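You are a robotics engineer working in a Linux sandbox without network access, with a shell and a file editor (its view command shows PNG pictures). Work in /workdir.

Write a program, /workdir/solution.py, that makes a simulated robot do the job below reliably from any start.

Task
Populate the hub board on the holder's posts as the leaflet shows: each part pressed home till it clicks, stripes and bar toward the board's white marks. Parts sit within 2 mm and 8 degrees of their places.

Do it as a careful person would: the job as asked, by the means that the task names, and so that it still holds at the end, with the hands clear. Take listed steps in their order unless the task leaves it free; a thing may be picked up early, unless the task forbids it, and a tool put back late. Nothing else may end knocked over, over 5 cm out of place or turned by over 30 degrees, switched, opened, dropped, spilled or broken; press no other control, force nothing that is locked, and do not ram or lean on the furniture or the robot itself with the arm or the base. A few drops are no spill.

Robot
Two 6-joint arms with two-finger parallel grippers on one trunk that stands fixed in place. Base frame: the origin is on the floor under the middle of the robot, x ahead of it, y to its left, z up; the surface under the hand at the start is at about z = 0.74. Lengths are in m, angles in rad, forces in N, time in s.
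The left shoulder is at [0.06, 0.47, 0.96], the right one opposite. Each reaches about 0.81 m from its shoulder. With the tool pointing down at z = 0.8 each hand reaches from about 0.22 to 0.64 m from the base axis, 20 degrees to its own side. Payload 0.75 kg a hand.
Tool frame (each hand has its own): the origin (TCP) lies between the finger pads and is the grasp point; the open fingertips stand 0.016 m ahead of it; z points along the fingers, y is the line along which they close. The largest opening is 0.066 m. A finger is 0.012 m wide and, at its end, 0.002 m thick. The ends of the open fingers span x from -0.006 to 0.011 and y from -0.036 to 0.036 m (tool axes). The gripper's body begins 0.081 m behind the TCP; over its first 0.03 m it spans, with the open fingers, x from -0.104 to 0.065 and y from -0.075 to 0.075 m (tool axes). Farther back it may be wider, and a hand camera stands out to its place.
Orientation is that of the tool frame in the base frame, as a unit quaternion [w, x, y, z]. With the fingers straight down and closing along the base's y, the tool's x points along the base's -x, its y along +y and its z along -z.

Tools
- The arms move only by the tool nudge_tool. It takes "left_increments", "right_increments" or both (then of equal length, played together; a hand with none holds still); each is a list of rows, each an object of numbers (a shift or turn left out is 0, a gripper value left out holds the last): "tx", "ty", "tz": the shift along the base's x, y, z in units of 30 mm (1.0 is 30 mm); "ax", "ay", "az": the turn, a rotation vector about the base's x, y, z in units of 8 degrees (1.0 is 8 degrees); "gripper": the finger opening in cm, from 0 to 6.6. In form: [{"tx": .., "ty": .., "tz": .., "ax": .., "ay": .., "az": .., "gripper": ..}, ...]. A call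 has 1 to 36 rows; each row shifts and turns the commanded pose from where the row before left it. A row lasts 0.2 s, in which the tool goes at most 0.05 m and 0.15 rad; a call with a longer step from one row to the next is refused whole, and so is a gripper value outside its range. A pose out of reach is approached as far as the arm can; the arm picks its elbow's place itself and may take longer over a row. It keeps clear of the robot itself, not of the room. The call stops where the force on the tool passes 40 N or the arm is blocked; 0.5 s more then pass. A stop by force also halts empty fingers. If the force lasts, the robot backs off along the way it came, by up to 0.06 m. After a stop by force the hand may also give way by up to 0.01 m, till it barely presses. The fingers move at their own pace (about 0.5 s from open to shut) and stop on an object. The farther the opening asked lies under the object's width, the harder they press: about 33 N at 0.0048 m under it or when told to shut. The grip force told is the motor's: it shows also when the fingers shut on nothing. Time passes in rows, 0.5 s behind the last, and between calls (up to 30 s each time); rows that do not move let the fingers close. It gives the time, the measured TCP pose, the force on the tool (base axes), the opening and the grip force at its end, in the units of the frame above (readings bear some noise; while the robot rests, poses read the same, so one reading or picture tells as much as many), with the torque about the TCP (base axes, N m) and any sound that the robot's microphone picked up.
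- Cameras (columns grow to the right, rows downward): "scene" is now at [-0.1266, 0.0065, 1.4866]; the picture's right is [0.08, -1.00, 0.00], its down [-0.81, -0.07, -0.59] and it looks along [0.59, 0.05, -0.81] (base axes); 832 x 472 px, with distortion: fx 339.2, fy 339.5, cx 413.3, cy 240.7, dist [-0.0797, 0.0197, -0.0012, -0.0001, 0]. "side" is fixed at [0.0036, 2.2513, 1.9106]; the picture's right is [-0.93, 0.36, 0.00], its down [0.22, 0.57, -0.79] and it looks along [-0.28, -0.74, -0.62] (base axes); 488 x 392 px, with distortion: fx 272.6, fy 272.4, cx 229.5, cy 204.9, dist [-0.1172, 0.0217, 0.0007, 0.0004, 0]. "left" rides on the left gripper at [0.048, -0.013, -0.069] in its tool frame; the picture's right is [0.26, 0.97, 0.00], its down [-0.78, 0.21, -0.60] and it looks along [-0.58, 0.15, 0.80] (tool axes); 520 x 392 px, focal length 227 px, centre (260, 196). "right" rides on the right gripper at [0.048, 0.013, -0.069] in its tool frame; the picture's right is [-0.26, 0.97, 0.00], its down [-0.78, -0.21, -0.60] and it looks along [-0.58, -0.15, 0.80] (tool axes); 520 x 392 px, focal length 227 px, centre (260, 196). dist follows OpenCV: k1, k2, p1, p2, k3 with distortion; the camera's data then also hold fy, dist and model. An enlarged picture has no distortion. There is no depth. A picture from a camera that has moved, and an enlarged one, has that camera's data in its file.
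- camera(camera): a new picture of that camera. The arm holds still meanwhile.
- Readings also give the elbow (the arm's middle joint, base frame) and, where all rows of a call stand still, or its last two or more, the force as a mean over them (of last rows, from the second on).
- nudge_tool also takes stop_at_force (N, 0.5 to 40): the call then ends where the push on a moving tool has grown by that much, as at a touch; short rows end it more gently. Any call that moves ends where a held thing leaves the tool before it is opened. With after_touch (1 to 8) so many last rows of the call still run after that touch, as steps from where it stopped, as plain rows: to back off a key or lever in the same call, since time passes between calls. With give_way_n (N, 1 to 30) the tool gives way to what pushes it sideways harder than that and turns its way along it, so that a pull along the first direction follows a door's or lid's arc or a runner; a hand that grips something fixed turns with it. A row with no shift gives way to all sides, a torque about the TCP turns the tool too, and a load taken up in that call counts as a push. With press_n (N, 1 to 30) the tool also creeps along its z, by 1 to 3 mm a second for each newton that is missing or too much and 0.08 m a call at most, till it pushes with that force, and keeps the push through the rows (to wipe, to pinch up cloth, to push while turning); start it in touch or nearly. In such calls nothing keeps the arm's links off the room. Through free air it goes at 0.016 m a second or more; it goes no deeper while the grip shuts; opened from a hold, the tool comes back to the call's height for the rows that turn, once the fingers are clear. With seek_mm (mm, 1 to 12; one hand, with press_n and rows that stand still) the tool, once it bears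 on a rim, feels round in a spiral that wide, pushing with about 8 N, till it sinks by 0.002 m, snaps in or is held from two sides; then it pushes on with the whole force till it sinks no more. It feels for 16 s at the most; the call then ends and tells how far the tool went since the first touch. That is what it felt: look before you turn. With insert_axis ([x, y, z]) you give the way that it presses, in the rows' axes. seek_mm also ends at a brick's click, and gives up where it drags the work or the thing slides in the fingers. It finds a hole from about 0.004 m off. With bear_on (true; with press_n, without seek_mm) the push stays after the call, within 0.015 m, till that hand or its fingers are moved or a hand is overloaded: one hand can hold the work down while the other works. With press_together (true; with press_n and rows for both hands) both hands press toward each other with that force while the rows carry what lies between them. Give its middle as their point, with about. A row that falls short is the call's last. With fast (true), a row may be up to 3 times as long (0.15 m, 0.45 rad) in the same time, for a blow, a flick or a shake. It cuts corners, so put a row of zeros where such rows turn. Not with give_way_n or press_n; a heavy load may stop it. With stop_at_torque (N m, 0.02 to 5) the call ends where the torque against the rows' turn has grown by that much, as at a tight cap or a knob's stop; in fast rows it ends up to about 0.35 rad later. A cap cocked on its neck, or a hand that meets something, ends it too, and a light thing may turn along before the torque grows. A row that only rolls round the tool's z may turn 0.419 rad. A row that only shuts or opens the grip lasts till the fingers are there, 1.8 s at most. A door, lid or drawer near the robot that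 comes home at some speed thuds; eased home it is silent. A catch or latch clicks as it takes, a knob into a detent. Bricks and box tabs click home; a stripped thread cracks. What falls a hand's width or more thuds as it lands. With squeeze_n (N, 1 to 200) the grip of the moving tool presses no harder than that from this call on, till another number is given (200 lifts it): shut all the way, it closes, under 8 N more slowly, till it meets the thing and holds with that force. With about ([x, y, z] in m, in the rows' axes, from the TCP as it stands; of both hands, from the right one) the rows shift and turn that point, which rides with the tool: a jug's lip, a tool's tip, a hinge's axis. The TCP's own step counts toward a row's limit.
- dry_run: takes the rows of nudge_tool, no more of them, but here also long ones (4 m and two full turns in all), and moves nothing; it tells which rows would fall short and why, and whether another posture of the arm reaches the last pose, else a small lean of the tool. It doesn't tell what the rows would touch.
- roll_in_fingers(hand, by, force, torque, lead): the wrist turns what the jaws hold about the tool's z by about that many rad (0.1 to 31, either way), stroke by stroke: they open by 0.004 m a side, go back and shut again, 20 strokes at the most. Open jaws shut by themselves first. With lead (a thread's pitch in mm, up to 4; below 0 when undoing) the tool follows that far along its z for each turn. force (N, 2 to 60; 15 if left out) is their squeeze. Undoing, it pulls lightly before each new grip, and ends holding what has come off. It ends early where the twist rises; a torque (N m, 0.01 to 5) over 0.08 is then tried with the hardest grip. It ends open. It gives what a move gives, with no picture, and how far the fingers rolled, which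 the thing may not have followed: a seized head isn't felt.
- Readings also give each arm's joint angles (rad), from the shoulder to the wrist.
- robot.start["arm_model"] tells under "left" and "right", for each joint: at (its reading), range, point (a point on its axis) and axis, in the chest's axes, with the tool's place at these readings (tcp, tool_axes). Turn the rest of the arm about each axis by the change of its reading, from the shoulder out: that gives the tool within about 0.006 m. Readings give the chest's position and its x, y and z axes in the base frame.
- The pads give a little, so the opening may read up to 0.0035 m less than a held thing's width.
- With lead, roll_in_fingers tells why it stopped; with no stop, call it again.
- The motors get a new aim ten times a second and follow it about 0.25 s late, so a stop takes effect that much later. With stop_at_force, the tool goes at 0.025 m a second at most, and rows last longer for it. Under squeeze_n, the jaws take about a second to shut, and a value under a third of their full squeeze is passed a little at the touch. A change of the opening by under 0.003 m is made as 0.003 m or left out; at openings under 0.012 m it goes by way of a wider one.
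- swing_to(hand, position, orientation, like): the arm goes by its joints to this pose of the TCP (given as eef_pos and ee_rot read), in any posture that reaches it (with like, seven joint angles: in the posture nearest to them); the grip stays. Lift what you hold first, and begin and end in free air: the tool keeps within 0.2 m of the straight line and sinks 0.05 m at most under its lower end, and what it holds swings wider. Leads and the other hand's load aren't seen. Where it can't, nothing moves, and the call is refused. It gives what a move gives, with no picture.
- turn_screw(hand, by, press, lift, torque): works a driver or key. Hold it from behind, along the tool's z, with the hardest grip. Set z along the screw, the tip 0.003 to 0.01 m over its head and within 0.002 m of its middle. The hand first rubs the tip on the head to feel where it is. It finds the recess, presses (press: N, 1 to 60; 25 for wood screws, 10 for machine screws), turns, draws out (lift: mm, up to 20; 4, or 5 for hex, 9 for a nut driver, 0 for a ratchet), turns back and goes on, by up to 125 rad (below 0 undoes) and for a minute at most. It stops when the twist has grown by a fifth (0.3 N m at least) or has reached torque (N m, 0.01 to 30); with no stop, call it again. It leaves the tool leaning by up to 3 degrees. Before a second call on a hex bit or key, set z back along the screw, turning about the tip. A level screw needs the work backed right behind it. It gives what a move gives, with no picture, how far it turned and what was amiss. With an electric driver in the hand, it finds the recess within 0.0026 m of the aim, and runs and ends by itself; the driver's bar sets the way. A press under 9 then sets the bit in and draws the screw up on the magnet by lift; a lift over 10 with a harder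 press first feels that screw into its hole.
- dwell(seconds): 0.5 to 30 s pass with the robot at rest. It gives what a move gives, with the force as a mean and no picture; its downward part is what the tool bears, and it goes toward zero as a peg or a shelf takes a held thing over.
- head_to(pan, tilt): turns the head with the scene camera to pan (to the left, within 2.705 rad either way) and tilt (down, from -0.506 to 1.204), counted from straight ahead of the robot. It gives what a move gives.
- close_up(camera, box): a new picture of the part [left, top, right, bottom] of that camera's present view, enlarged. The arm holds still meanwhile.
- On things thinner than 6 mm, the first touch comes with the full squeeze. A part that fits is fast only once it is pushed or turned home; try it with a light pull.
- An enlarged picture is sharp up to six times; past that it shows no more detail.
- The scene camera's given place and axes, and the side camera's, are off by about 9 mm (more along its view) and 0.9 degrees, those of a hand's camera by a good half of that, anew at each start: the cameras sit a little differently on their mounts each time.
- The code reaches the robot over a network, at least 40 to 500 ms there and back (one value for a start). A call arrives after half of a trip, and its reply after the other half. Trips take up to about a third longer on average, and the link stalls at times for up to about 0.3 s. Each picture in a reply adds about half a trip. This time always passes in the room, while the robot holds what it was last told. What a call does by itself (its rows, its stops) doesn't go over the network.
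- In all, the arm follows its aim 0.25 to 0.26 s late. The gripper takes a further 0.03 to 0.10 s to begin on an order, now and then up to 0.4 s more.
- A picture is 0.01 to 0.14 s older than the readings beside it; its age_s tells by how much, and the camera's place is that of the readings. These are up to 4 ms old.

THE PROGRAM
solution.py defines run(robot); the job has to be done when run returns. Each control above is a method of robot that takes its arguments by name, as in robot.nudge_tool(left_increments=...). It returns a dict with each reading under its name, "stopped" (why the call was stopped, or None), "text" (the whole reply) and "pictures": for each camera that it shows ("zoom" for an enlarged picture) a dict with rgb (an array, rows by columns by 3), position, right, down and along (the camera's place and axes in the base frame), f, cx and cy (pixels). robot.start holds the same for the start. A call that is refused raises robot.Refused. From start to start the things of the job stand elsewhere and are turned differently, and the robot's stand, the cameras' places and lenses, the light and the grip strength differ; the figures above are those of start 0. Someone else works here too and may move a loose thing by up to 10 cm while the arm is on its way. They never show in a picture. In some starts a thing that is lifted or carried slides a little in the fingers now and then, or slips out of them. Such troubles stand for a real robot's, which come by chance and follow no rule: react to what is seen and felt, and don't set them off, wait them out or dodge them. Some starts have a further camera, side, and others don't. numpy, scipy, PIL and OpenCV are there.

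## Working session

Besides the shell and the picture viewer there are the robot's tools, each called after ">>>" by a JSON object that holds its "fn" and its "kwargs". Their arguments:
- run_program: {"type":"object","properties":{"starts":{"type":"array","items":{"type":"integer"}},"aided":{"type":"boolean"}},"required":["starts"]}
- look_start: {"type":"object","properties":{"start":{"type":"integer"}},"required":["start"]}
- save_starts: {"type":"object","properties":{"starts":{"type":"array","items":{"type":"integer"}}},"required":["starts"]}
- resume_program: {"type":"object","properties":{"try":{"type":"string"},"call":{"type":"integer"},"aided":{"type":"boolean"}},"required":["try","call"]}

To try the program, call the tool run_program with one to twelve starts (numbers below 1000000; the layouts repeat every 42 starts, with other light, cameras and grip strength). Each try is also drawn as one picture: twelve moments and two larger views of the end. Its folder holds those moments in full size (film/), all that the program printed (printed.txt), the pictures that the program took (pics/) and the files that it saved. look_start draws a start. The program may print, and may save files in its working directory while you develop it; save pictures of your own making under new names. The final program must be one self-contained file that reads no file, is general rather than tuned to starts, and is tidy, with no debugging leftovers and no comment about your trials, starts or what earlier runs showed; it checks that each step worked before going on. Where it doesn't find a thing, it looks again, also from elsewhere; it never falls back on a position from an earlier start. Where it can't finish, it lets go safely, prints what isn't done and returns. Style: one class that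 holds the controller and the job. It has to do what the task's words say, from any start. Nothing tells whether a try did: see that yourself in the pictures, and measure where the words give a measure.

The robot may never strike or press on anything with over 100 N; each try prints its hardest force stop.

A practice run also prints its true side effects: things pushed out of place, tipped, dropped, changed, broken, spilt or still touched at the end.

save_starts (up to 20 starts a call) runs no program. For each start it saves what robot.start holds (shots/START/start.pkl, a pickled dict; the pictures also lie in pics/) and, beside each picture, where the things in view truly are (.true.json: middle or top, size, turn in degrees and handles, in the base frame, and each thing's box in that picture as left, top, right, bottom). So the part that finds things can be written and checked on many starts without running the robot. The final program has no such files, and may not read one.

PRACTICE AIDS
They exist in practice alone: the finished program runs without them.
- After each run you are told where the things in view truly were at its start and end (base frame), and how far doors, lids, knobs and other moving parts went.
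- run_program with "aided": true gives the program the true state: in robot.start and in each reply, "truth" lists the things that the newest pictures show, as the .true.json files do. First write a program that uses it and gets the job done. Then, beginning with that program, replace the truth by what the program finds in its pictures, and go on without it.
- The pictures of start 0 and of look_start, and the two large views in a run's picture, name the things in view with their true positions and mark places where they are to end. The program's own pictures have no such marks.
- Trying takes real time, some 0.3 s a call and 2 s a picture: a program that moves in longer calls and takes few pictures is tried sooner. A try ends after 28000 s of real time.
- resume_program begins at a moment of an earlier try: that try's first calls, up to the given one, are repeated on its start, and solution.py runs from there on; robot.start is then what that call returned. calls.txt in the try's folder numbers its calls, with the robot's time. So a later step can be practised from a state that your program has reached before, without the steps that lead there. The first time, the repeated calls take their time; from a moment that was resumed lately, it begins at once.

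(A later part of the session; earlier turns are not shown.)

```bash
cd /workdir && cat src/e_job.py
```

```text
# ---------------------------------------------------------------- the job

PARK = {hand: backward(hand, frame(-EZ, -EX, [280, 370 * SIDE[hand], 960])) for hand in HANDS}
WAIT = {hand: backward(hand, frame(-EZ, -EX, [400, 300 * SIDE[hand], 850])) for hand in HANDS}
ROW_KEYS, ROW_UNITS = ('tx', 'ty', 'tz', 'ax', 'ay', 'az'), np.repeat([30, np.radians(8)], 3)
LEAST_STEP = np.array([2, 5, 3, 3, 3, 3]) * 1e-3
PLATE_TOPS = {'left foam': FOAM_TOP, 'right foam': FOAM_TOP, 'board on risers': BOARD_ON_RISERS}
PLATE_SIZES = {'mat': MAT_SIZE, 'left foam': FOAM_SIZE, 'right foam': FOAM_SIZE, 'holder': HOLDER_SIZE, 'board': BOARD_SIZE}
KIT_PLACES = {name: shift([*FOAM_PLACE.get(name, BOARD_START), top - MAT_TOP]) for name, top in PLATE_TOPS.items()}
SURVEY_SIZE, SURVEY_ROWS, LEAFLET_FOOT = (860, 480), (-200, 215), 190
HANDOVER_COST, RELAY_COST = 3., 10.
STANDOFF, TAP_DEPTH = 60., 4.5
GENTLE, FIRM = 5., 200.
TIME_ALLOWED = 12000.


def doubt(turns, shifts, axes=np.eye(4)):
    """A covariance from the spreads of the turns about, and the shifts along, some axes."""
    R = np.kron(np.eye(2), axes[:3, :3])
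    return R * np.r_[turns * np.ones(3), shifts * np.ones(3)] ** 2 @ R.T


class HubAssembler:
    """Controls both arms and does the job. A step that goes wrong raises RuntimeError and is tried anew."""

    def __init__(self, robot):
        self.robot, self.random = robot, np.random.default_rng(1)
        self.arms = {hand: Record(calibration=np.zeros(18), fingers=np.eye(4), skews=[], part=None, squeeze=FIRM)
                     for hand in HANDS}
        self.plates, self.loose, self.clutter, self.blanks, self.losses, self.filled = {}, [], [], [], [], ()
        self.margin, self.snaps, self.setbacks, self.combings = 30, 0, 0, 0
        self.head_camera, self.last_survey, self.deadline = None, None, robot.start['t'] + TIME_ALLOWED
        self.read(robot.start)
        for hand in HANDS:
            self.forget_command(hand)
        self.map_room()

    # ------------------------------------------------------------ readings and kinematics

    def read(self, reply):
        self.reply = reply
        self.snaps += 'snap' in str(reply.get('heard'))
        for hand, arm in self.arms.items():
            rotation = Rotation.from_quat(np.roll(reply[f'{hand}_ee_rot'], -1)).as_matrix()
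            T = pose(rotation, 1000 * np.array(reply[f'{hand}_eef_pos']))
            arm.q = sharpen(hand, np.delete(reply[f'{hand}_joint angles'], 2), 3e-4, T, 6e-4)
            arm.gap, arm.force = 1000 * reply[f'{hand}_finger_gap'], np.array(reply[f'{hand}_force'])
            arm.pinching = reply[f'{hand}_grip_force'] > 1

    def tool(self, hand, q=None):
        """The true pose of the tool."""
        arm = self.arms[hand]
        offsets, stand, _ = corrections(hand, arm.calibration)
        return stand @ forward(hand, (arm.q if q is None else q) + offsets) @ arm.fingers

    def solve(self, hand, T):
        """The joint readings at which the tool truly has this pose."""
        arm = self.arms[hand]
        offsets, stand, _ = corrections(hand, arm.calibration)
        return backward(hand, inverse(stand) @ T @ inverse(arm.fingers)) - offsets

    def mount(self, hand):
        arm = self.arms[hand]
        return inverse(arm.fingers) @ corrections(hand, arm.calibration)[2]

    def apart(self, hand, q, other_q=None, first=0):
        """The distance from the other arm at these joint angles."""
        other_q = self.arms[OTHER[hand]].q if other_q is None else other_q
        return gap_between(*(arm_balls(h, joints + self.arms[h].calibration[:6], first)
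                             for h, joints in ((hand, q), (OTHER[hand], other_q))))

    # ------------------------------------------------------------ motion

    def forget_command(self, hand):
        arm = self.arms[hand]
        arm.aim, arm.command, arm.bias = arm.q, commanded(hand, arm.q)[:3, 3], ORIGIN

    def send(self, hand, aims=(), gap=None, rest=0):
        """Command an arm through these joint angles, then let some rows pass."""
        arm = self.arms[hand]
        aims = np.vstack([arm.aim, *aims])
        T = shift(arm.bias) @ commanded(hand, aims)
        T[0, :3, 3] = arm.command
        rows = []
        for step in np.c_[np.diff(T[:, :3, 3], axis=0), twist(T[1:] @ inverse(T[:-1]))]:
            count = 1 + int(max(norm(step[:3]) / 49, norm(step[3:]) / .147))
            rows += [dict(zip(ROW_KEYS, (step / count / ROW_UNITS).tolist())) for _ in range(count)]
        rows += [{} for _ in range(rest)]
        if gap is not None:
            rows[0]['gripper'] = float(np.clip(gap, 0, 66)) / 10
        for first in range(0, len(rows), 36):
            self.read(self.robot.nudge_tool(**{f'{hand}_increments': rows[first:first + 36]}, squeeze_n=arm.squeeze))
            if self.reply['stopped'] or 'out of reach' in self.reply['text']:
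                self.forget_command(hand)
                raise RuntimeError(f"the {hand} arm fell short: {self.reply['stopped'] or 'out of reach'}")
        arm.aim, arm.command = aims[-1], T[-1, :3, 3]

    def follow(self, hand, legs, pace=36., gap=None, learning=1.):
        """Move along paths of joint angles, aiming beyond each joint by what its friction holds it back.

        A move that ends in free air teaches the arm's bias.
        """
        arm = self.arms[hand]
        q, slack, aims = arm.q, np.clip(arm.aim - arm.q, -SLACK, SLACK), []
        for step in np.vstack([eased(hand, np.array(leg), pace) for leg in legs]):
            q, slack = step, np.clip(slack + 12 * (step - q), -SLACK, SLACK)
            aims.append(q + slack)
        self.send(hand, aims, gap)
        if learning:
            miss = forward(hand, q)[:3, 3] - forward(hand, arm.q)[:3, 3]
            gain = learning * np.interp(norm(miss), (1.2, 3.5, 8, 20), (.4, .8, .8, .3))
            arm.aim, arm.bias = arm.q + slack, arm.bias + gain * miss

    def straight(self, hand, start, end):
        """Joint angles along the straight way of the fingertips between two poses."""
        t = np.linspace(0, 1, 9)[:, None]
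        a, b = apply(start, TIP), apply(end, TIP)
        return self.solve(hand, shift(t * (b - a)) @ about(turn(t * twist(end @ inverse(start))), a) @ start)

    def withdraw(self, hand, way):
        """Leave a tight place along a straight way, slowly at first."""
        T = self.tool(hand)
        poses = [T, shift(5 * unit(way)) @ T, shift(way) @ T]
        self.follow(hand, [self.straight(hand, a, b) for a, b in zip(poses, poses[1:])], 9.)

    def come_in(self, hand, T, way, learning=1.):
        """Back off and come in to a pose along a way, so that friction acts on each joint as it did before."""
        q, back = self.solve(hand, shift([ORIGIN, -way]) @ T)
        back = q - np.where(q < back, -1, 1) * np.maximum(np.abs(q - back), LEAST_STEP)
        self.follow(hand, [[self.arms[hand].q, back], [back, q]], 6., learning=learning)

    def settle(self, hand, T, way, tolerance, tries=5):
        """Come in to a pose until the fingertips are there within the tolerance; true if they get there.

        A bump teaches nothing about the arm's bias, and the second one ends the attempt.
        """
        arm, bumps = self.arms[hand], 0
        for attempt in range(tries):
            bias = arm.bias
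            self.come_in(hand, T, way, 1. if attempt < 2 else .55)
            miss = apply(T, TIP) - apply(self.tool(hand), TIP)
            if norm(miss * [1, 1, 1.4]) < tolerance * (1 + .12 * attempt):
                return True
            if miss @ unit(way) > 2.5 and arm.force @ unit(way) < -10:
                arm.bias, bumps = bias, bumps + 1
                if bumps == 2:
                    break
        return False

    def grip(self, hand, gap):
        """Move the fingers, with the arm's pull against its own friction taken off."""
        arm = self.arms[hand]
        rest = 3 if arm.squeeze == FIRM else 6
        try:
            self.send(hand, [arm.q], gap, rest)
        except RuntimeError:        # a part that passes from one hand to the other stops the call
            self.send(hand, [arm.q], gap, rest)

    def lowest(self, hand, q):
        return apply(self.tool(hand, q), OUTLINE)[..., 2].min(-1) - self.margin

    def route(self, hand, start, goal):
        """Legs that lead up, across and down to the goal, clear of the room and of the other arm; or None."""
        up, down = (self.straight(hand, T, shift(max(SAFE_HEIGHT - self.lowest(hand, q), 0) * EZ) @ T)
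                    for q, T in ((start, self.tool(hand, start)), (goal, self.tool(hand, goal))))
        up[0], down[0] = start, goal
        t = np.linspace(0, 1, 41)
        for hump in (0, 60, 140):
            swing = np.linspace(up[-1], down[-1], len(t))
            for _ in range(5):
                lack = np.maximum(SAFE_HEIGHT + hump * np.sin(np.pi * t) - self.lowest(hand, swing),
                                  np.minimum(130 * np.sin(np.pi * t), 30) - over_platform(hand, swing))
                swing[1:-1, 1] -= np.maximum(lack[1:-1], 0) / 550
            legs = [up, swing, down[::-1]]
            if (self.apart(hand, np.vstack(legs)).min() >= min(8 + self.margin, self.apart(hand, start) - 2)
                    and headroom(self.reliefs[12], self.tool(hand, swing[3:-3]), BODY_SKIN).min() > 0):
                return [leg for leg in legs if np.abs(leg[-1] - leg[0]).max() > 1e-3] or [swing]
        return None

    def in_free_air(self, hand, tools):
        """Joint angles for these poses of the tool, and their strain, which is infinite close to the table."""
        q = self.solve(hand, tools)
        cost = strain(hand, q)
        live = cost < np.inf
        cost[live] += np.where(headroom(self.reliefs[12], tools[live], np.vstack([BODY_SKIN, OUTLINE])) > 8, 0, np.inf)
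        return q, cost

    def way_out(self, hand):
        """A short straight leg that takes a hand well away from the other arm."""
        T = self.tool(hand)
        ends = shift(70 * direction(*grid(np.arange(12) * np.pi / 6, (0., .5, 1., 1.4)))) @ T
        legs = np.array([self.straight(hand, T, end) for end in ends])
        room = self.apart(hand, legs)
        return legs[np.argmin(np.minimum(self.in_free_air(hand, ends)[1], 99) - room[:, -1] / 10 - room.min(1))]

    def berth(self, hand):
        """Where a hand stands aside: an empty one out of the head's sight, a loaded one low over the table."""
        return (PARK if self.arms[hand].part is None else WAIT)[hand]

    def way_to(self, hand, goal):
        """A route to the goal, if need be away from the other arm first, or by way of the berth; or None."""
        start, berth, out = self.arms[hand].q, self.berth(hand), self.way_out(hand)
        for legs, stops in (([], [start, goal]), ([out], [out[-1], goal]), ([], [start, berth, goal]),
                            ([out], [out[-1], berth, goal])):
            routes = [self.route(hand, a, b) for a, b in zip(stops, stops[1:])]
            if all(routes):
                return sum(routes, legs)
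        return None

    def travel(self, hand, goal, gap=None):
        """Go to these joint angles; the other arm, if empty, is parked when it is in the way."""
        legs = self.route(hand, self.arms[hand].q, goal)
        if legs is None:
            if self.arms[OTHER[hand]].part is None:
                self.park(OTHER[hand])
            legs = self.way_to(hand, goal)
        if legs is None:
            raise RuntimeError(f'no way for the {hand} arm')
        self.follow(hand, legs, gap=gap)

    def park(self, hand):
        berth = self.berth(hand)
        if np.abs(self.arms[hand].q - berth).max() > .1:
            out = self.way_out(hand)
            self.follow(hand, self.way_to(hand, berth) or [out, [out[-1], berth]])

    def park_both(self):
        for hand in sorted(HANDS, key=lambda hand: -SIDE[hand] * self.tool(hand)[1, 3]):
            self.park(hand)

    # ------------------------------------------------------------ the room

    def standing(self, without=None):
        """The kinds and poses of the parts that lie about or sit on the board."""
        return ([(part.kind, part.pose) for part in self.loose if part is not without]
                + [(seat[0], self.plates['board'] @ seat_pose(seat)) for seat in self.filled])

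    def map_room(self, without=None):
        """Draw the ground, and reliefs with margins of some mm, from all that is known to be on the table."""
        ground = np.full(RELIEF_SIZE, TABLE, np.float32)
        for name, size in PLATE_SIZES.items():
            if name in self.plates:
                raise_relief(ground, footprint(self.plates[name], size), self.plates[name][2, 3])
        relief, things = ground.copy(), [(points, TABLE + 70) for points in self.clutter]
        if 'mat' in self.plates:
            mat = self.plates['mat']
            foot = max([LEAFLET_FOOT] + [apply(inverse(mat) @ part.pose, hull_points(part.kind))[:, 1].max() + 14
                                         for part in self.loose])
            things += [(footprint(mat @ shift([0, foot + 100 + step, 0]), (520, 200)), 790 + 2.5 * step)
                       for step in range(0, 130, 20)]
            things += [(footprint(mat @ shift([*place, 0]), RISER_SIZE), BOARD_ON_RISERS - 1) for place in RISER_PLACES]
        if 'board' in self.plates:
            board = self.plates['board']
            things += [(footprint(self.plates['holder'] @ shift(post), (5, 5)), BOARD_ON_POSTS + 4) for post in POSTS]
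            things += [(footprint(board @ shift([x, y, 0]), (2 * a, 2 * b)), board[2, 3] + top)
                       for x, y, _, top, a, b in board_model().solids if without != 'headers']
        for kind, T in self.standing(without):
            points = apply(T, hull_points(kind))
            things.append((points, points[:, 2].max() + 1.5))
        for points, height in things:
            raise_relief(relief, points, height)
        self.ground, self.reliefs = ground, {margin: widened(relief, margin) for margin in (0, 1, 2, 3, 12)}

    def rate(self, hand, holds, T, clearance=TIP_CLEARANCE):
        """The holds that a hand can have of a thing at the poses T, with their costs and the fingers' travel."""
        tools = T @ inverse(holds.hold)
        holds = with_cost(holds, strain(hand, self.solve(hand, tools)) + 1.5 * (1 + tools[:, 2, 2]), tool=tools)
        cost, travel = np.full(len(holds.cost), np.inf), np.zeros(len(holds.cost))
        for width in np.unique(holds.width):
            live = np.flatnonzero(holds.width == width)
            for opening, margin, price in FINGER_ROOM:
                room = headroom(self.reliefs[margin], holds.tool[live], finger_skin(width - 1, opening + 1)) - clearance
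                live, room = live[room > 0], room[room > 0]
                cost[live], travel[live] = price + np.maximum(1 - room / 1.3, 0), opening
        holds = with_cost(holds, cost, travel=travel)
        room = headroom(self.reliefs[12], holds.tool, BODY_SKIN)
        return with_cost(holds, np.where(room > 2, 2.5 * np.maximum(1 - room / 20, 0) ** 2, np.inf))

    def cheapest(self, cost, count=1, variety=0.):
        """Indices of the lowest costs; chance has a say for variety, and more so after setbacks."""
        order = np.argsort(cost + self.random.random(len(cost)) * (variety + .7 * min(self.setbacks, 5)))[:count]
        return order[cost[order] < np.inf]

    # ------------------------------------------------------------ pictures

    def picture(self, camera, point=None, span=None):
        """A picture, enlarged so that it spans some mm round a point if one is given.

        A hand camera's place, less its steady skew against the readings, sharpens the arm's joint angles.
        """
        if self.reply['t'] > self.deadline:
            raise TimeoutError('the time is up')
        if point is None:
            data = self.robot.camera(camera=camera)['pictures'][camera]
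        else:
            lens = self.head if camera == 'scene' else self.lens(camera)
            extent = span * lens.K[0, 0] / max(apply(inverse(lens.camera), point)[2], 1) / lens.size[1]
            half = lens.size / 2 * np.clip(extent, 1 / 6, 1)
            centre = np.clip(project(lens, point), half, lens.size - half)
            data = self.robot.close_up(camera=camera, box=np.r_[centre - half, centre + half].tolist())['pictures']['zoom']
        picture = Record(
            rgb=data['rgb'], size=np.array(data['rgb'].shape[1::-1]), screens=[],
            K=np.array([[data['f'], 0, data['cx'] - .5], [0, data['f'], data['cy'] - .5], [0, 0, 1]]),
            camera=frame(data['along'], data['right'], 1000 * np.array(data['position'])))
        if camera in HANDS:
            arm, seen = self.arms[camera], picture.camera @ inverse(CAMERA[camera])
            arm.skews.append(seen[:3, 3] - forward(camera, arm.q)[:3, 3])
            arm.q = picture.q = sharpen(camera, arm.q, 2e-3, shift(-np.median(arm.skews, 0)) @ seen, 1e-4)
            picture.camera, picture.screens = self.lens(camera).camera, self.screens(HANDS)
        return picture

    def lens(self, hand):
        return Record(camera=self.tool(hand) @ self.mount(hand), size=PICTURE,
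                      K=np.array([[FOCAL, 0, PICTURE[0] / 2], [0, FOCAL, PICTURE[1] / 2], [0, 0, 1]]))

    def screens(self, hands):
        return [solid for hand in hands for solid in placed(self.tool(hand), finger_solids(self.arms[hand].gap))]

    def vantages(self, hand, point, distances, elevations):
        """Joint angles and camera places, the present ones if they do, from which a hand sees a point."""
        azimuth, elevation, distance, roll = grid(np.arange(24) * np.pi / 12, elevations, distances, np.arange(8) * np.pi / 4)
        way = direction(azimuth, elevation)
        eyes = point + distance[:, None] * way
        tools = frame(-way, direction(azimuth + np.pi / 2), eyes) @ spin(EZ, roll) @ spin(EX, -.4) @ inverse(self.mount(hand))
        q = self.solve(hand, tools)
        keep = np.flatnonzero(strain(hand, q) < 2)
        keep = keep[(headroom(self.reliefs[12], tools[keep], OUTLINE) > 8) & (self.lowest(hand, q[keep]) > SAFE_HEIGHT - 25)]
        q, eyes, lens = q[keep], eyes[keep], self.lens(hand)
        way = lens.camera[:3, 3] - point
        if ((np.abs(project(lens, point) - (260, 90)) < (150, 45)).all() and way @ lens.camera[:3, 2] < 0
                and .7 * min(distances) < norm(way) < 1.15 * max(distances) and unit(way)[2] > np.sin(min(elevations))):
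            q, eyes = np.vstack([q, self.arms[hand].q]), np.vstack([eyes, point + way])
        return q, eyes

    def effort(self, hand, q):
        travel = np.abs((q - self.arms[hand].q) * [2, 2, 2, 1, 1, 1]).max(1)
        return .5 * travel + .4 * (travel > 0) + strain(hand, q)

    def blocked(self, eyes, points):
        """Whether things on the table hide each of the points from each eye."""
        rays = unit(eyes[:, None] - points)[:, :, None] * np.arange(12, 70, 2.)[:, None] + points[:, None]
        return (rays[..., 2] < height_at(self.reliefs[0], rays) - 1.5).any(-1)

    def look(self, point, span, earlier=(), distances=(140, 200), elevations=(.75, 1., 1.3), marks=None):
        """A picture of a point by the handiest empty hand, from another side than the earlier pictures.

        The marks are places that should not be hidden. What the other hand holds is not looked at edge on.
        """
        choices, marks = [], point + 2 * np.eye(3) if marks is None else marks
        for hand in HANDS:
            if self.arms[hand].part is None:
                q, eyes = self.vantages(hand, point, distances, elevations)
                hidden, crowded = self.blocked(eyes, marks), self.apart(hand, q) < 15
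                cost = self.effort(hand, q) + norm(eyes - point) / 150 + 2 * crowded
                if self.arms[OTHER[hand]].part is not None:
                    screens = self.screens([OTHER[hand]]) + placed(self.tool(OTHER[hand]), BODY_SOLIDS)
                    hidden |= np.transpose([behind_screens(screens, mark, eyes, -.5) for mark in marks])
                    cost += 2.5 * np.maximum(1 - np.abs(unit(eyes - point) @ self.tool(OTHER[hand])[:3, 1]) / .3, 0)
                    cost[crowded] = np.inf
                for picture in earlier:
                    cost += 12 * np.maximum(unit(eyes - point) @ unit(picture.camera[:3, 3] - point) - .68, 0)
                cost += 6 * hidden.mean(1)
                choices += [(cost[i], hand, q[i]) for i in self.cheapest(cost, 12)]
        for _, hand, q in sorted(choices, key=lambda choice: choice[0]):
            arm, other = self.arms[hand], self.arms[OTHER[hand]]
            if np.any(q != arm.q) or arm.gap < 60:
                if other.part is not None and self.way_to(hand, q) is None:
                    continue
                self.travel(hand, q, 66)
            ray = np.linspace(self.lens(hand).camera[:3, 3], point, 12), np.linspace(0, 12, 12)
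            if other.part is None and gap_between(arm_balls(OTHER[hand], other.q), ray) < 0:
                self.park(OTHER[hand])
            return self.picture(hand, point, span)
        raise RuntimeError('a place cannot be looked at')

    def overview(self):
        """An enlarged picture of the table from the head, with both hands out of the way.

        The mat's corners tell at first where the head's camera is, and from then on whether the kit has been shifted.
        """
        self.park_both()
        picture, mat = self.picture('scene', self.focus, 490), self.plates['mat']
        picture.camera = picture.camera if self.head_camera is None else self.head_camera
        seen, expected = find_corners(picture, 'mat', MAT_SIZE, mat), footprint(mat, MAT_SIZE)
        if self.head_camera is None:
            if seen is None:
                raise RuntimeError('the mat is not in sight')
            self.head_camera = picture.camera = camera_by_corners(picture, seen, expected)
        elif seen is not None and np.median(norm(seen - expected)) > 3:
            self.plates = {name: plate_pose(seen) @ np.linalg.inv(mat) @ T for name, T in self.plates.items()}
        return picture

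    # ------------------------------------------------------------ calibration

    def calibrate(self):
        """Find the kit, and the errors of both arms and their cameras."""
        self.plates, self.margin, sights = {}, 30, []
        self.park_both()
        self.read(self.robot.head_to(pan=0., tilt=.85))
        self.head, table = self.picture('scene'), shift([450, 0, MAT_TOP]) @ spin(EZ, -np.pi / 2)
        corners = find_corners(self.picture('scene', table[:3, 3], 560), 'mat', MAT_SIZE, table)
        if corners is None:
            raise RuntimeError('the mat is not in sight')
        self.focus, self.plates['mat'] = corners.mean(0), plate_pose(corners)
        self.plates.update({name: self.plates['mat'] @ place for name, place in KIT_PLACES.items()})
        self.map_room()
        for hand in HANDS:
            self.sight_plates(hand, sights)
            self.park(hand)
            self.fit_fingers(hand)
        seen = {sight.name for sight in sights}
        mat = np.mean([self.plates[name] @ inverse(KIT_PLACES[name]) for name in seen & FOAM_PLACE.keys() or seen], 0)
        self.plates['mat'] = frame(EZ, mat[:3, 0], np.r_[mat[:2, 3], MAT_TOP])
        self.plates.update({name: self.plates['mat'] @ KIT_PLACES[name] for name in KIT_PLACES.keys() - seen})
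        self.plates['holder'] = self.plates['mat'] @ shift([*HOLDER_PLACE, HOLDER_TOP - MAT_TOP])
        self.plates['board'], self.margin = self.plates['board on risers'], 0
        self.map_room()
        return True

    def sight_information(self, hand, q, point):
        """What a sight of a plate at this point tells about the calibration, for each of these postures."""
        steps = np.vstack([np.zeros(18), np.diag(CALIBRATION_SPREAD) / 100])
        seen = inverse(camera_pose(hand, q[:, None], self.arms[hand].calibration + steps)) @ shift(point)
        J = 100 * np.concatenate([(seen[:, 1:, :3, 3] - seen[:, :1, :3, 3]) / .3,
                                  twist(inverse(seen[:, :1]) @ seen[:, 1:]) / .003], -1)
        return J @ J.transpose(0, 2, 1)

    def sight_plates(self, hand, sights, count=12):
        """Look at the plates' holes from the postures that tell most about the arm's errors."""
        known, misses, agreeing = np.eye(18), dict.fromkeys(PLATE_TOPS, 0), False
        while sum(sight.hand == hand for sight in sights) < count:
            if sum(misses.values()) > count:
                raise RuntimeError(f'the {hand} camera does not make out the holes')
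            choices, used = [], np.reshape([sight.q for sight in sights if sight.hand == hand], (-1, 6))
            for name in PLATE_TOPS:
                point = self.plates[name][:3, 3]
                q = self.vantages(hand, point, (170, 230), (.7, 1., 1.35))[0][:-1:3]
                q = q[(cdist(q, used) > .4).all(1)]
                if len(q):
                    information = self.sight_information(hand, q, point)
                    gain = np.linalg.slogdet(known + information)[1] - .8 * self.effort(hand, q) - 3 * misses[name]
                    choices.append((gain.max(), name, q[gain.argmax()], information[gain.argmax()]))
            _, name, q, information = max(choices, key=lambda choice: choice[0])
            self.travel(hand, q, 66)
            picture = self.picture(hand, self.plates[name][:3, 3], 150)
            found = find_holes(picture, HOLES[name], self.plates[name])
            if found:
                sights.append(Record(hand=hand, name=name, q=picture.q, seen=inverse(found.camera) @ shift(found.centre),
                                     centre=found.centre))
                known, agreeing = known + information, self.fit_calibration(sights)
            else:
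                known, misses[name] = known + information / 50, misses[name] + 1
        if not agreeing:
            raise RuntimeError(f'the sights of the {hand} camera do not agree')

    def fit_calibration(self, sights):
        """Fit both arms' errors and the plates' places to all sights; true if they agree."""
        names = list(PLATE_TOPS)
        rough = self.plates['mat'] @ np.array(list(KIT_PLACES.values()))
        spread = np.r_[CALIBRATION_SPREAD, CALIBRATION_SPREAD, np.tile([25, 25, .2, .05], len(names))]

        def plates(x):
            x = x[36:].reshape(-1, 4)
            return rough @ shift(x[:, :3]) @ spin(EZ, x[:, 3])

        def misfit(scaled):
            x, errors = scaled * spread, [scaled / 3]
            for i, hand in enumerate(HANDS):
                own = [sight for sight in sights if sight.hand == hand]
                if own:
                    seen = camera_pose(hand, np.array([s.q for s in own]), x[18 * i:18 * i + 18]) @ [s.seen for s in own]
                    D = inverse(plates(x)[[names.index(s.name) for s in own]] @ shift([s.centre for s in own])) @ seen
                    errors += [D[:, :3, 3].ravel() / .9, twist(D).ravel() / .009]
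            return np.concatenate(errors)

        start = least_squares(misfit, np.zeros(len(spread)), ftol=1e-3, max_nfev=15).x
        fit = least_squares(misfit, start, loss='soft_l1', ftol=1e-4, max_nfev=20)
        x = fit.x * spread
        self.plates.update(zip(names, plates(x)))
        for i, hand in enumerate(HANDS):
            self.arms[hand].calibration = x[18 * i:18 * i + 18]
        return np.quantile(np.abs(fit.fun), .9) < 1.3

    def fit_fingers(self, hand):
        """Find where exactly a hand's camera sees its own fingertips."""
        arm = self.arms[hand]
        for gap in (24, 12):
            self.grip(hand, gap)
            picture = self.picture(hand, apply(self.tool(hand), TIP), 34)
            picture.screens, T = self.screens([hand]), self.tool(hand)
            view, model = view_of(picture, apply(T, TIP), 22, .02), finger_model(arm.gap)
            fit = refine(model, T[None], [view], doubt=doubt(.003, [.6, .6, .03], view.camera))[0]
            if fit.share > .3:
                arm.fingers = arm.fingers @ inverse(T) @ fit.pose
```

```bash
cd /workdir && sed -n 1,290p src/g_parts.py
```

```text
    def views_of_hold(self, hand, watched=None):
        """Views of a held part from the hand's own camera and from the other's, the latter lined up on the fingers."""
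        arm = self.arms[hand]
        point = middle_of(arm.part.kind, self.tool(hand) @ arm.part.hold)
        pictures = [self.picture(hand, point, 46)]
        if watched:
            watched.screens = self.screens(HANDS)
            offset, found = register(view_of(watched, point, 25), finger_model(arm.gap), self.tool(hand), 3)
            watched.camera = shift(-offset * (found > 4)) @ watched.camera
            pictures.append(watched)
        return [view_of(picture, point, 25, aim) for picture, aim in zip(pictures, (.1, .5))]

    def fit_hold(self, hand, views, from_below=False):
        """Find how a part sits in a hand; true if the views show that clearly.

        How the coil is turned about its axis shows only from below; other views leave that as it is.
        """
        arm, tool = self.arms[hand], self.tool(hand)
        kind, hold = arm.part.kind, arm.part.hold
        model, blind, rocks = part_model(kind), kind == 'coil' and not from_below, kind == 'chip' or arm.squeeze != FIRM
        rolls = [0.] if blind or not PARTS[kind].round else np.arange(0, np.pi, .2) if from_below else np.arange(-.6, .7, .3)
        pivots, rolls = grid(np.arange(-.72, .73, .08), rolls)
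        near = about(spin(EY, pivots), TIP - 3 * EZ) @ hold @ spin(EZ, rolls)
        spread = doubt([.06, .2, .06] if rocks else [.015, .2, .015], [1.5, .4, 1.5], tool)
        spread[:3, :3] += .2 ** 2 * rolls.any() * np.outer(*[(tool @ hold)[:3, 2]] * 2)
        fits = []
        for guesses, reach in ((near, 4), (hold_guesses(kind, arm.gap), 9)):
            holds = inverse(tool) @ search(model, tool @ guesses, views, reach, keep=8)
            aside = apply(holds, PARTS[kind].size[2] / 2 * EZ)[:, 1]
            holds = np.concatenate([[hold], shift(-np.outer(aside - np.clip(aside, -.7, .7), EY)) @ holds])
            holds = np.concatenate([holds, *lookalikes(kind, holds[:2, None])])
            fits += refine(model, tool @ (holds if rocks else squared(kind, holds)), views, doubt=spread)
            fit = max(fits, key=lambda fit: fit.score - norm(middle_of(kind, fit.pose) - middle_of(kind, tool @ hold))
                      - 4 * norm(twist(inverse(tool @ hold) @ fit.pose) * [1, 1, 1 - .7 * from_below]))
            if fit.share > .42:
                arm.part.hold = inverse(tool) @ fit.pose @ spin(EZ, -blind * twist(inverse(tool @ hold) @ fit.pose)[2])
                return True
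        return False

    def check_hold(self, hand):
        """Measure a hand's hold, with the other hand's help if need be; if that fails, the hold counts as unknown."""
        part = self.arms[hand].part
        part.known = False
        made_out = self.fit_hold(hand, self.views_of_hold(hand)) and self.setbacks < 1
        for _ in range(2):
            if not made_out:
                made_out = self.fit_hold(hand, self.views_of_hold(hand, self.watch(hand)))
                self.setbacks += not made_out
        part.known = self.check_pins(hand) if made_out and part.kind == 'coil' else made_out

    def check_pins(self, hand):
        """Measure a hold with the part's pins turned toward the other hand's camera; true if that succeeds."""
        other, part = OTHER[hand], self.arms[hand].part
        around, slant = grid(np.arange(12) * np.pi / 6, (.55, .7))
        views = self.mount(other) @ spin(EX, .4) @ shift(150 * EZ) @ spin(EZ, around) @ spin(EX, slant)
        meeting = self.plan_meeting(hand, hold_set(views, 0., 0.), 0)
        if meeting is None:
            return False
        self.make_room(hand, meeting.q, 50)
        self.travel(hand, meeting.q)
        T = self.tool(hand) @ part.hold
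        self.travel(other, self.solve(other, T @ inverse(meeting.offer.hold)), 66)
        return self.fit_hold(hand, self.views_of_hold(hand, self.picture(other, middle_of(part.kind, T), 46)), True)

    def make_room(self, hand, q, distance):
        """Park the other arm if it is within some distance of where this one is to go."""
        if self.apart(hand, q) < distance:
            self.park(OTHER[hand])

    def watch(self, hand, marks=()):
        """A picture, by the other hand, of the part that this one holds and of some further places."""
        arm = self.arms[hand]
        kind, T = arm.part.kind, self.tool(hand) @ arm.part.hold
        pins = np.array([(x, y, -3.) for x, y in PARTS[kind].pins])[[0, 1, -2, -1]]
        marks = np.vstack([apply(T, np.vstack([pins, np.outer((.2, .5, .8), PARTS[kind].size[2] * EZ)])), *marks])
        return self.look(middle_of(kind, T), 46, [self.lens(hand)], (135, 170, 210), (.3, .5, .75), marks)

    # ------------------------------------------------------------ planning

    def open_seats(self):
        """The seats still to fill, in the leaflet's order and within a step from the robot's middle outward."""
        side = self.plates['mat'][1, 3]
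        return [seat for step in STEPS for seat in sorted(step, key=lambda seat: abs(side - seat[1])) if seat not in self.filled]

    def seat_poses(self, seat):
        return [self.plates['board'] @ seat_pose(seat) @ spin(EZ, i * np.pi) for i in range(PARTS[seat[0]].turns)]

    def rate_at_seat(self, hand, holds, seat, clearance=1.6):
        """The holds by which a hand can press a part home, with the way round that it then sits."""
        holds = with_cost(holds, pressing_cost(holds) + 7 * wobbly(seat[0], holds.width), index=np.arange(len(holds.cost)))
        return joined([self.rate(hand, with_cost(holds, 0., way_round=np.full(len(holds.cost), i)), T, clearance)
                       for i, T in enumerate(self.seat_poses(seat))])

    def takers(self, seat):
        """For each hand, a varied choice of the holds by which it can press a part home."""
        rated = {hand: self.rate_at_seat(hand, upright_holds(seat[0]), seat) for hand in HANDS}
        return {hand: subset(holds, self.cheapest(holds.cost, 700, 4.)) for hand, holds in rated.items()}

    def plan_pick(self, part, seat, takers, relay):
        """The cheapest way to bring a loose part to a seat: its cost, and the hand and the hold to begin with.

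        Relay is the cost of laying the part down once more on the way.
        """
        self.map_room(part)
        plans = [Record(cost=np.inf)]
        for hand in HANDS:
            picks = self.rate(hand, picking_holds(part.kind, part.pose), part.pose)
            cost, direct = picks.cost + relay, self.rate_at_seat(hand, picks, seat)
            np.minimum.at(cost, direct.index, direct.cost)
            covered = apply(inverse(picks.hold), TIP - 4 * EZ)[:, 2] - 3 * picks.hold[:, 2, 2]
            sample = np.concatenate([self.cheapest(picks.cost + k * covered, 8, 2.5) for k in (1.2, .5, .2, 0)])
            for i in sample if len(takers[OTHER[hand]].cost) else ():
                if picks.cost[i] + HANDOVER_COST < cost.min():
                    onward = takers[OTHER[hand]].cost + crossing_cost(picks.hold[i], picks.width[i], takers[OTHER[hand]])
                    cost[i] = min(cost[i], picks.cost[i] + HANDOVER_COST + np.sort(onward)[:3].mean())
            plans += [Record(cost=cost[i], hand=hand, part=part, pick=subset(picks, i), rough=False) for i in self.cheapest(cost)]
        if min(plan.cost for plan in plans) > relay + 6:
            plans.append(self.plan_lift(part, relay))
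        self.map_room()
        return min(plans, key=lambda plan: plan.cost)

    def plan_lift(self, part, relay=0.):
        """The cheapest way to lift a loose part only to lay it down elsewhere."""
        self.map_room(part)
        plans = [Record(cost=np.inf)]
        for rough, hand in product((False, True), HANDS):
            if not rough or min(plan.cost for plan in plans) > relay + 8:
                picks = self.rough_picks(hand, part) if rough else self.rate(hand, picking_holds(part.kind, part.pose), part.pose)
                plans += [Record(cost=picks.cost[i] + relay, hand=hand, part=part, pick=subset(picks, i), rough=rough)
                          for i in self.cheapest(picks.cost)]
        self.map_room()
        return min(plans, key=lambda plan: plan.cost)

    def rough_picks(self, hand, part):
        """Grips from any side on a part that is hard to get at, found by varying the best ones again and again."""
        points, centre = hull_points(part.kind), apply(part.pose, PARTS[part.kind].size[2] / 2 * EZ)
        tools = shift(centre) @ level_tools(np.arange(24) * np.pi / 12, np.arange(-1, 1.1, .2)) @ shift(-TIP)
        for spread in (1.4, 1.2, 1., 1., .7, .5, .3):
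            steps = self.random.normal(0, spread, (1600, 6))
            tools = self.random.choice(tools, len(steps)) @ about(shift(2.5 * steps[:, :3]) @ turn(.1 * steps[:, 3:]), TIP)
            across = apply(inverse(tools) @ part.pose, points)[..., 1]
            tools, width = tools @ shift(np.outer((across.max(1) + across.min(1)) / 2, EY)), np.ceil(np.ptp(across, axis=1))
            holds, room = inverse(tools) @ part.pose, np.tile(headroom(self.reliefs[3], tools, FINE_BODY_SKIN) / 2, (2, 1))
            for w in np.unique(width):
                room[0, width == w] = headroom(self.reliefs[0], tools[width == w], finger_skin(w - 1, 7.))
            skew = 1 - np.abs(holds[:, 1, :3]).max(1)
            cost = (5 + strain(hand, self.solve(hand, tools)) + 15 * skew + 12 * tools[:, 2, 1] ** 2
                    + 30 / (bite(part.kind, holds)[0] + .1) + 3 * np.maximum(2 - room, 0).sum(0))
            best = np.argsort(cost)[:50]
            picks = Record(tool=tools[best], hold=holds[best], width=width[best], cost=cost[best], travel=np.full(50, 6.))
            tools = picks.tool
        return with_cost(picks, np.where(room[:, best].min(0) > -2.5, 0, np.inf))

    def plan_meeting(self, giver, offers, standoff=STANDOFF):
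        """Where the hands best meet, and by which of the holds on offer the other one comes to the part; or None."""
        taker, part = OTHER[giver], self.arms[giver].part
        x, y, z = grid(self.plates['mat'][0, 3] - np.array([110, 70]), (-45, 0, 45), (795, 820, 850, 880))
        T = pose(Rotation.random(9000, self.random).as_matrix(), np.c_[x, y, z][self.random.integers(len(x), size=9000)])

        def postures(hand, tools):
            (near, near_cost), (far, far_cost) = (self.in_free_air(hand, tools @ shift(-back * EZ)) for back in (0, standoff))
            cost = (near_cost + far_cost) / 2 + .15 * np.abs(near - self.arms[hand].q).max(1)
            return near, far, np.where(np.abs(near - far).max(1) < .6, cost, np.inf)
        q, _, cost = postures(giver, T @ inverse(part.hold))
        live, plans = cost < 3, []
        T, q, cost = T[live], q[live], cost[live] + (T[live, 2, 3] - 795) / 50
        for offer in (subset(offers, i) for i in self.cheapest(offers.cost, 14, 1.)):
            near, far, total = postures(taker, T @ inverse(offer.hold))
            total += offer.cost + cost
            total[(self.apart(taker, near, q, 3) < 3) | (self.apart(taker, far, q) < 14)] = np.inf
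            plans += [Record(cost=total[i], offer=offer, q=q[i]) for i in self.cheapest(total)]
        return min(plans, key=lambda plan: plan.cost, default=None)

    def free_places(self):
        """A few level, open places in front of the holder, the best first."""
        mat = self.plates['mat']
        u, v = grid(np.arange(-200, 201, 8), np.arange(-135, 1, 8))
        places = apply(mat, np.c_[u, v, 0 * u])
        places[:, 2] = height_at(self.ground, places)
        radii = np.array([9, 13, 18, 24, 30])
        around = places[:, None, None] + radii[:, None, None] * direction(np.arange(18) * np.pi / 9)
        rise = height_at(self.reliefs[3], around) - places[:, 2, None, None]
        room = np.cumprod((rise < .5).all(2), 1).sum(1) * (height_at(self.ground, around[:, :2]) > places[:, 2, None, None] - .5).all((1, 2))
        taken = (within(footprint(self.plates['holder'], HOLDER_SIZE)[:, :2], places[:, :2], 14)
                 | (height_at(self.reliefs[12], places) > np.minimum(places[:, 2], FOAM_TOP) + 1))
        cost = np.where((room > 1) & ~taken, -room, np.inf)
        return [places[i] for y in (-70, 0, 70) for i in self.cheapest(cost + norm(places[:, :2] - (370, y)) / 50)]

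    # ------------------------------------------------------------ handling the parts

    def pick_up(self, plan):
        """Take a loose part, after a last look at it from the hand that comes for it.

        One that stands in holes is drawn out with a light grip, so that it does not jam. A wobbly hold is looked at
        before the lift, and taken deeper if it is shallow.
        """
        hand, part, pick, arm = plan.hand, plan.part, plan.pick, self.arms[plan.hand]
        up = unit(EZ - pick.tool[:3, 1] * pick.tool[2, 1])
        self.travel(hand, self.solve(hand, shift(35 * up) @ pick.tool), pick.width + 18)
        point = middle_of(part.kind, part.pose)
        fit = track(part_model(part.kind), part.pose, [view_of(self.picture(hand, point, 50), point, 25, .05)], 5,
                    doubt([.03, .03, .06], [2.5, 2.5, .15]))
        self.loose = [other for other in self.loose if other is not part]
        self.losses.append((part.kind, point))
        self.map_room()
        if fit.share < .45:
            raise RuntimeError(f'a {part.kind} is not where it was')
        T = shift(middle_of(part.kind, fit.pose) - point) @ about(spin(EZ, twist(fit.pose @ inverse(part.pose))[2]), point) @ pick.tool
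        T[2, 3] = pick.tool[2, 3]
        pins = apply(part.pose, hull_points(part.kind)[:2])
        in_holes = (pins[:, 2] < height_at(self.reliefs[0], pins) - 1.2).any() and self.setbacks < 2
        shaky = wobbly(part.kind, pick.width)
        squeeze = GENTLE if plan.rough or shaky else FIRM
        for deeper in (.4, 1.1, 1.8) if shaky else (0.,):
            self.close_on(hand, shift(-deeper * EZ) @ T, pick.width, pick.travel, -12 * up, plan.rough,
                          GENTLE if in_holes else squeeze)
            hold = inverse(self.tool(hand)) @ fit.pose
            hold[1, 3] -= apply(hold, PARTS[part.kind].size[2] / 2 * EZ)[1] * (not plan.rough)
            arm.part = Record(kind=part.kind, hold=hold, known=False if plan.rough else None, pins_seen=False)
            if not (shaky and self.fit_hold(hand, self.views_of_hold(hand))) or bite(part.kind, arm.part.hold[None])[0] > 4:
                break
            self.let_go(hand, pick.travel)
        else:
            raise RuntimeError(f'the fingers get no hold of a {part.kind}')
        self.losses.pop()
        self.withdraw(hand, 38 * EZ)
        if in_holes:
            arm.squeeze = squeeze
            self.grip(hand, 0)

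    def plan_rest(self, hand, attitudes):
        """A few ways for a hand to let its part go at each of the open places, in any of these attitudes."""
        part, plans, drops = self.arms[hand].part, [], np.repeat((.5, 2.5, 6.), len(attitudes))
        lowest = apply(attitudes, hull_points(part.kind))[..., 2].min(1)
        for place in self.free_places():
            T = np.tile(shift(place - middle_of(part.kind, attitudes) * [1, 1, 0] - np.outer(lowest, EZ)) @ attitudes, (3, 1, 1))
            holds = with_cost(subset(one_hold(part.kind, part.hold), np.zeros(len(T), int)), drops, pose=T)
            holds = self.rate(hand, holds, shift(np.outer(drops, EZ)) @ T)
            plans += [subset(holds, i) for i in self.cheapest(holds.cost, 6, 4.)]
        return plans

    def put_down(self, hand):
        """Lay the held part at an open place, turned so that it is easy to bring to its seat from there."""
        part = self.arms[hand].part
        if part.known is None:
            self.fit_hold(hand, self.views_of_hold(hand))
        seat = max((seat for seat in self.open_seats() + SEATS if seat[0] == part.kind), key=lambda seat: seat not in self.filled)
        attitudes, takers = resting_attitudes(part.kind), self.takers(seat)
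        stable = np.abs(attitudes[:, 2, 2]) > .5 if part.kind == 'chip' else attitudes[:, 2, 2] < .5
        plans = self.plan_rest(hand, attitudes[stable])
        plans = plans or self.plan_rest(hand, pose(Rotation.random(2000, self.random).as_matrix()))
        if not plans:
            raise RuntimeError(f'there is no room to put a {part.kind} down')
        plan = min(plans, key=lambda plan: plan.cost + self.plan_pick(Record(kind=part.kind, pose=plan.pose), seat, takers,
                                                                      2 * RELAY_COST).cost)
        self.travel(hand, self.solve(hand, shift(30 * EZ) @ plan.tool))
        self.settle(hand, shift(7 * EZ) @ plan.tool, -8 * EZ, 1.5)
        self.come_in(hand, plan.tool, -8 * EZ)
        self.abandon(hand, plan.travel)
        self.withdraw(hand, 35 * EZ)
        found, _ = self.examine(middle_of(part.kind, plan.pose), [part.kind])
        if found:
            found.just_laid = True
            self.losses.pop()
            self.loose.append(found)
            self.map_room()

    def hand_over(self, giver, meeting):
        """Let the other hand take the held part by a hold that suits its seat."""
        taker, part, offer = OTHER[giver], self.arms[giver].part, meeting.offer
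        self.make_room(giver, meeting.q, 50)
        self.travel(giver, meeting.q)
        self.grip(giver, 0)
        goal = self.tool(giver) @ part.hold @ inverse(offer.hold)
        self.travel(taker, self.solve(taker, goal @ shift(-STANDOFF * EZ)), offer.width + 16)
        self.follow(taker, [self.straight(taker, self.tool(taker), goal @ shift(-28 * EZ))], 12.)
        self.grip(taker, offer.width + 16)
        picture = self.picture(taker, middle_of(part.kind, self.tool(giver) @ part.hold), 46)
        seen_from = picture.camera
        part.known = self.fit_hold(giver, self.views_of_hold(giver, picture))
        T = self.tool(giver) @ part.hold
        takers = subset(meeting.takers, norm(twist(inverse(goal) @ T @ inverse(meeting.takers.hold))) < .45)
        cost = takers.cost + crossing_cost(part.hold, self.arms[giver].gap + 1, takers)
        cost += 3 * norm(twist(inverse(goal) @ T @ inverse(takers.hold))) + strain(taker, self.solve(taker, T @ inverse(takers.hold)))
        if not part.known or cost.min(initial=np.inf) == np.inf:
            self.withdraw(taker, -40 * goal[:3, 2])
            raise RuntimeError(f'a {part.kind} cannot be handed over as it is held')
        offer, T = subset(takers, cost.argmin()), seen_from @ inverse(picture.camera) @ T
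        goal = T @ inverse(offer.hold)
```

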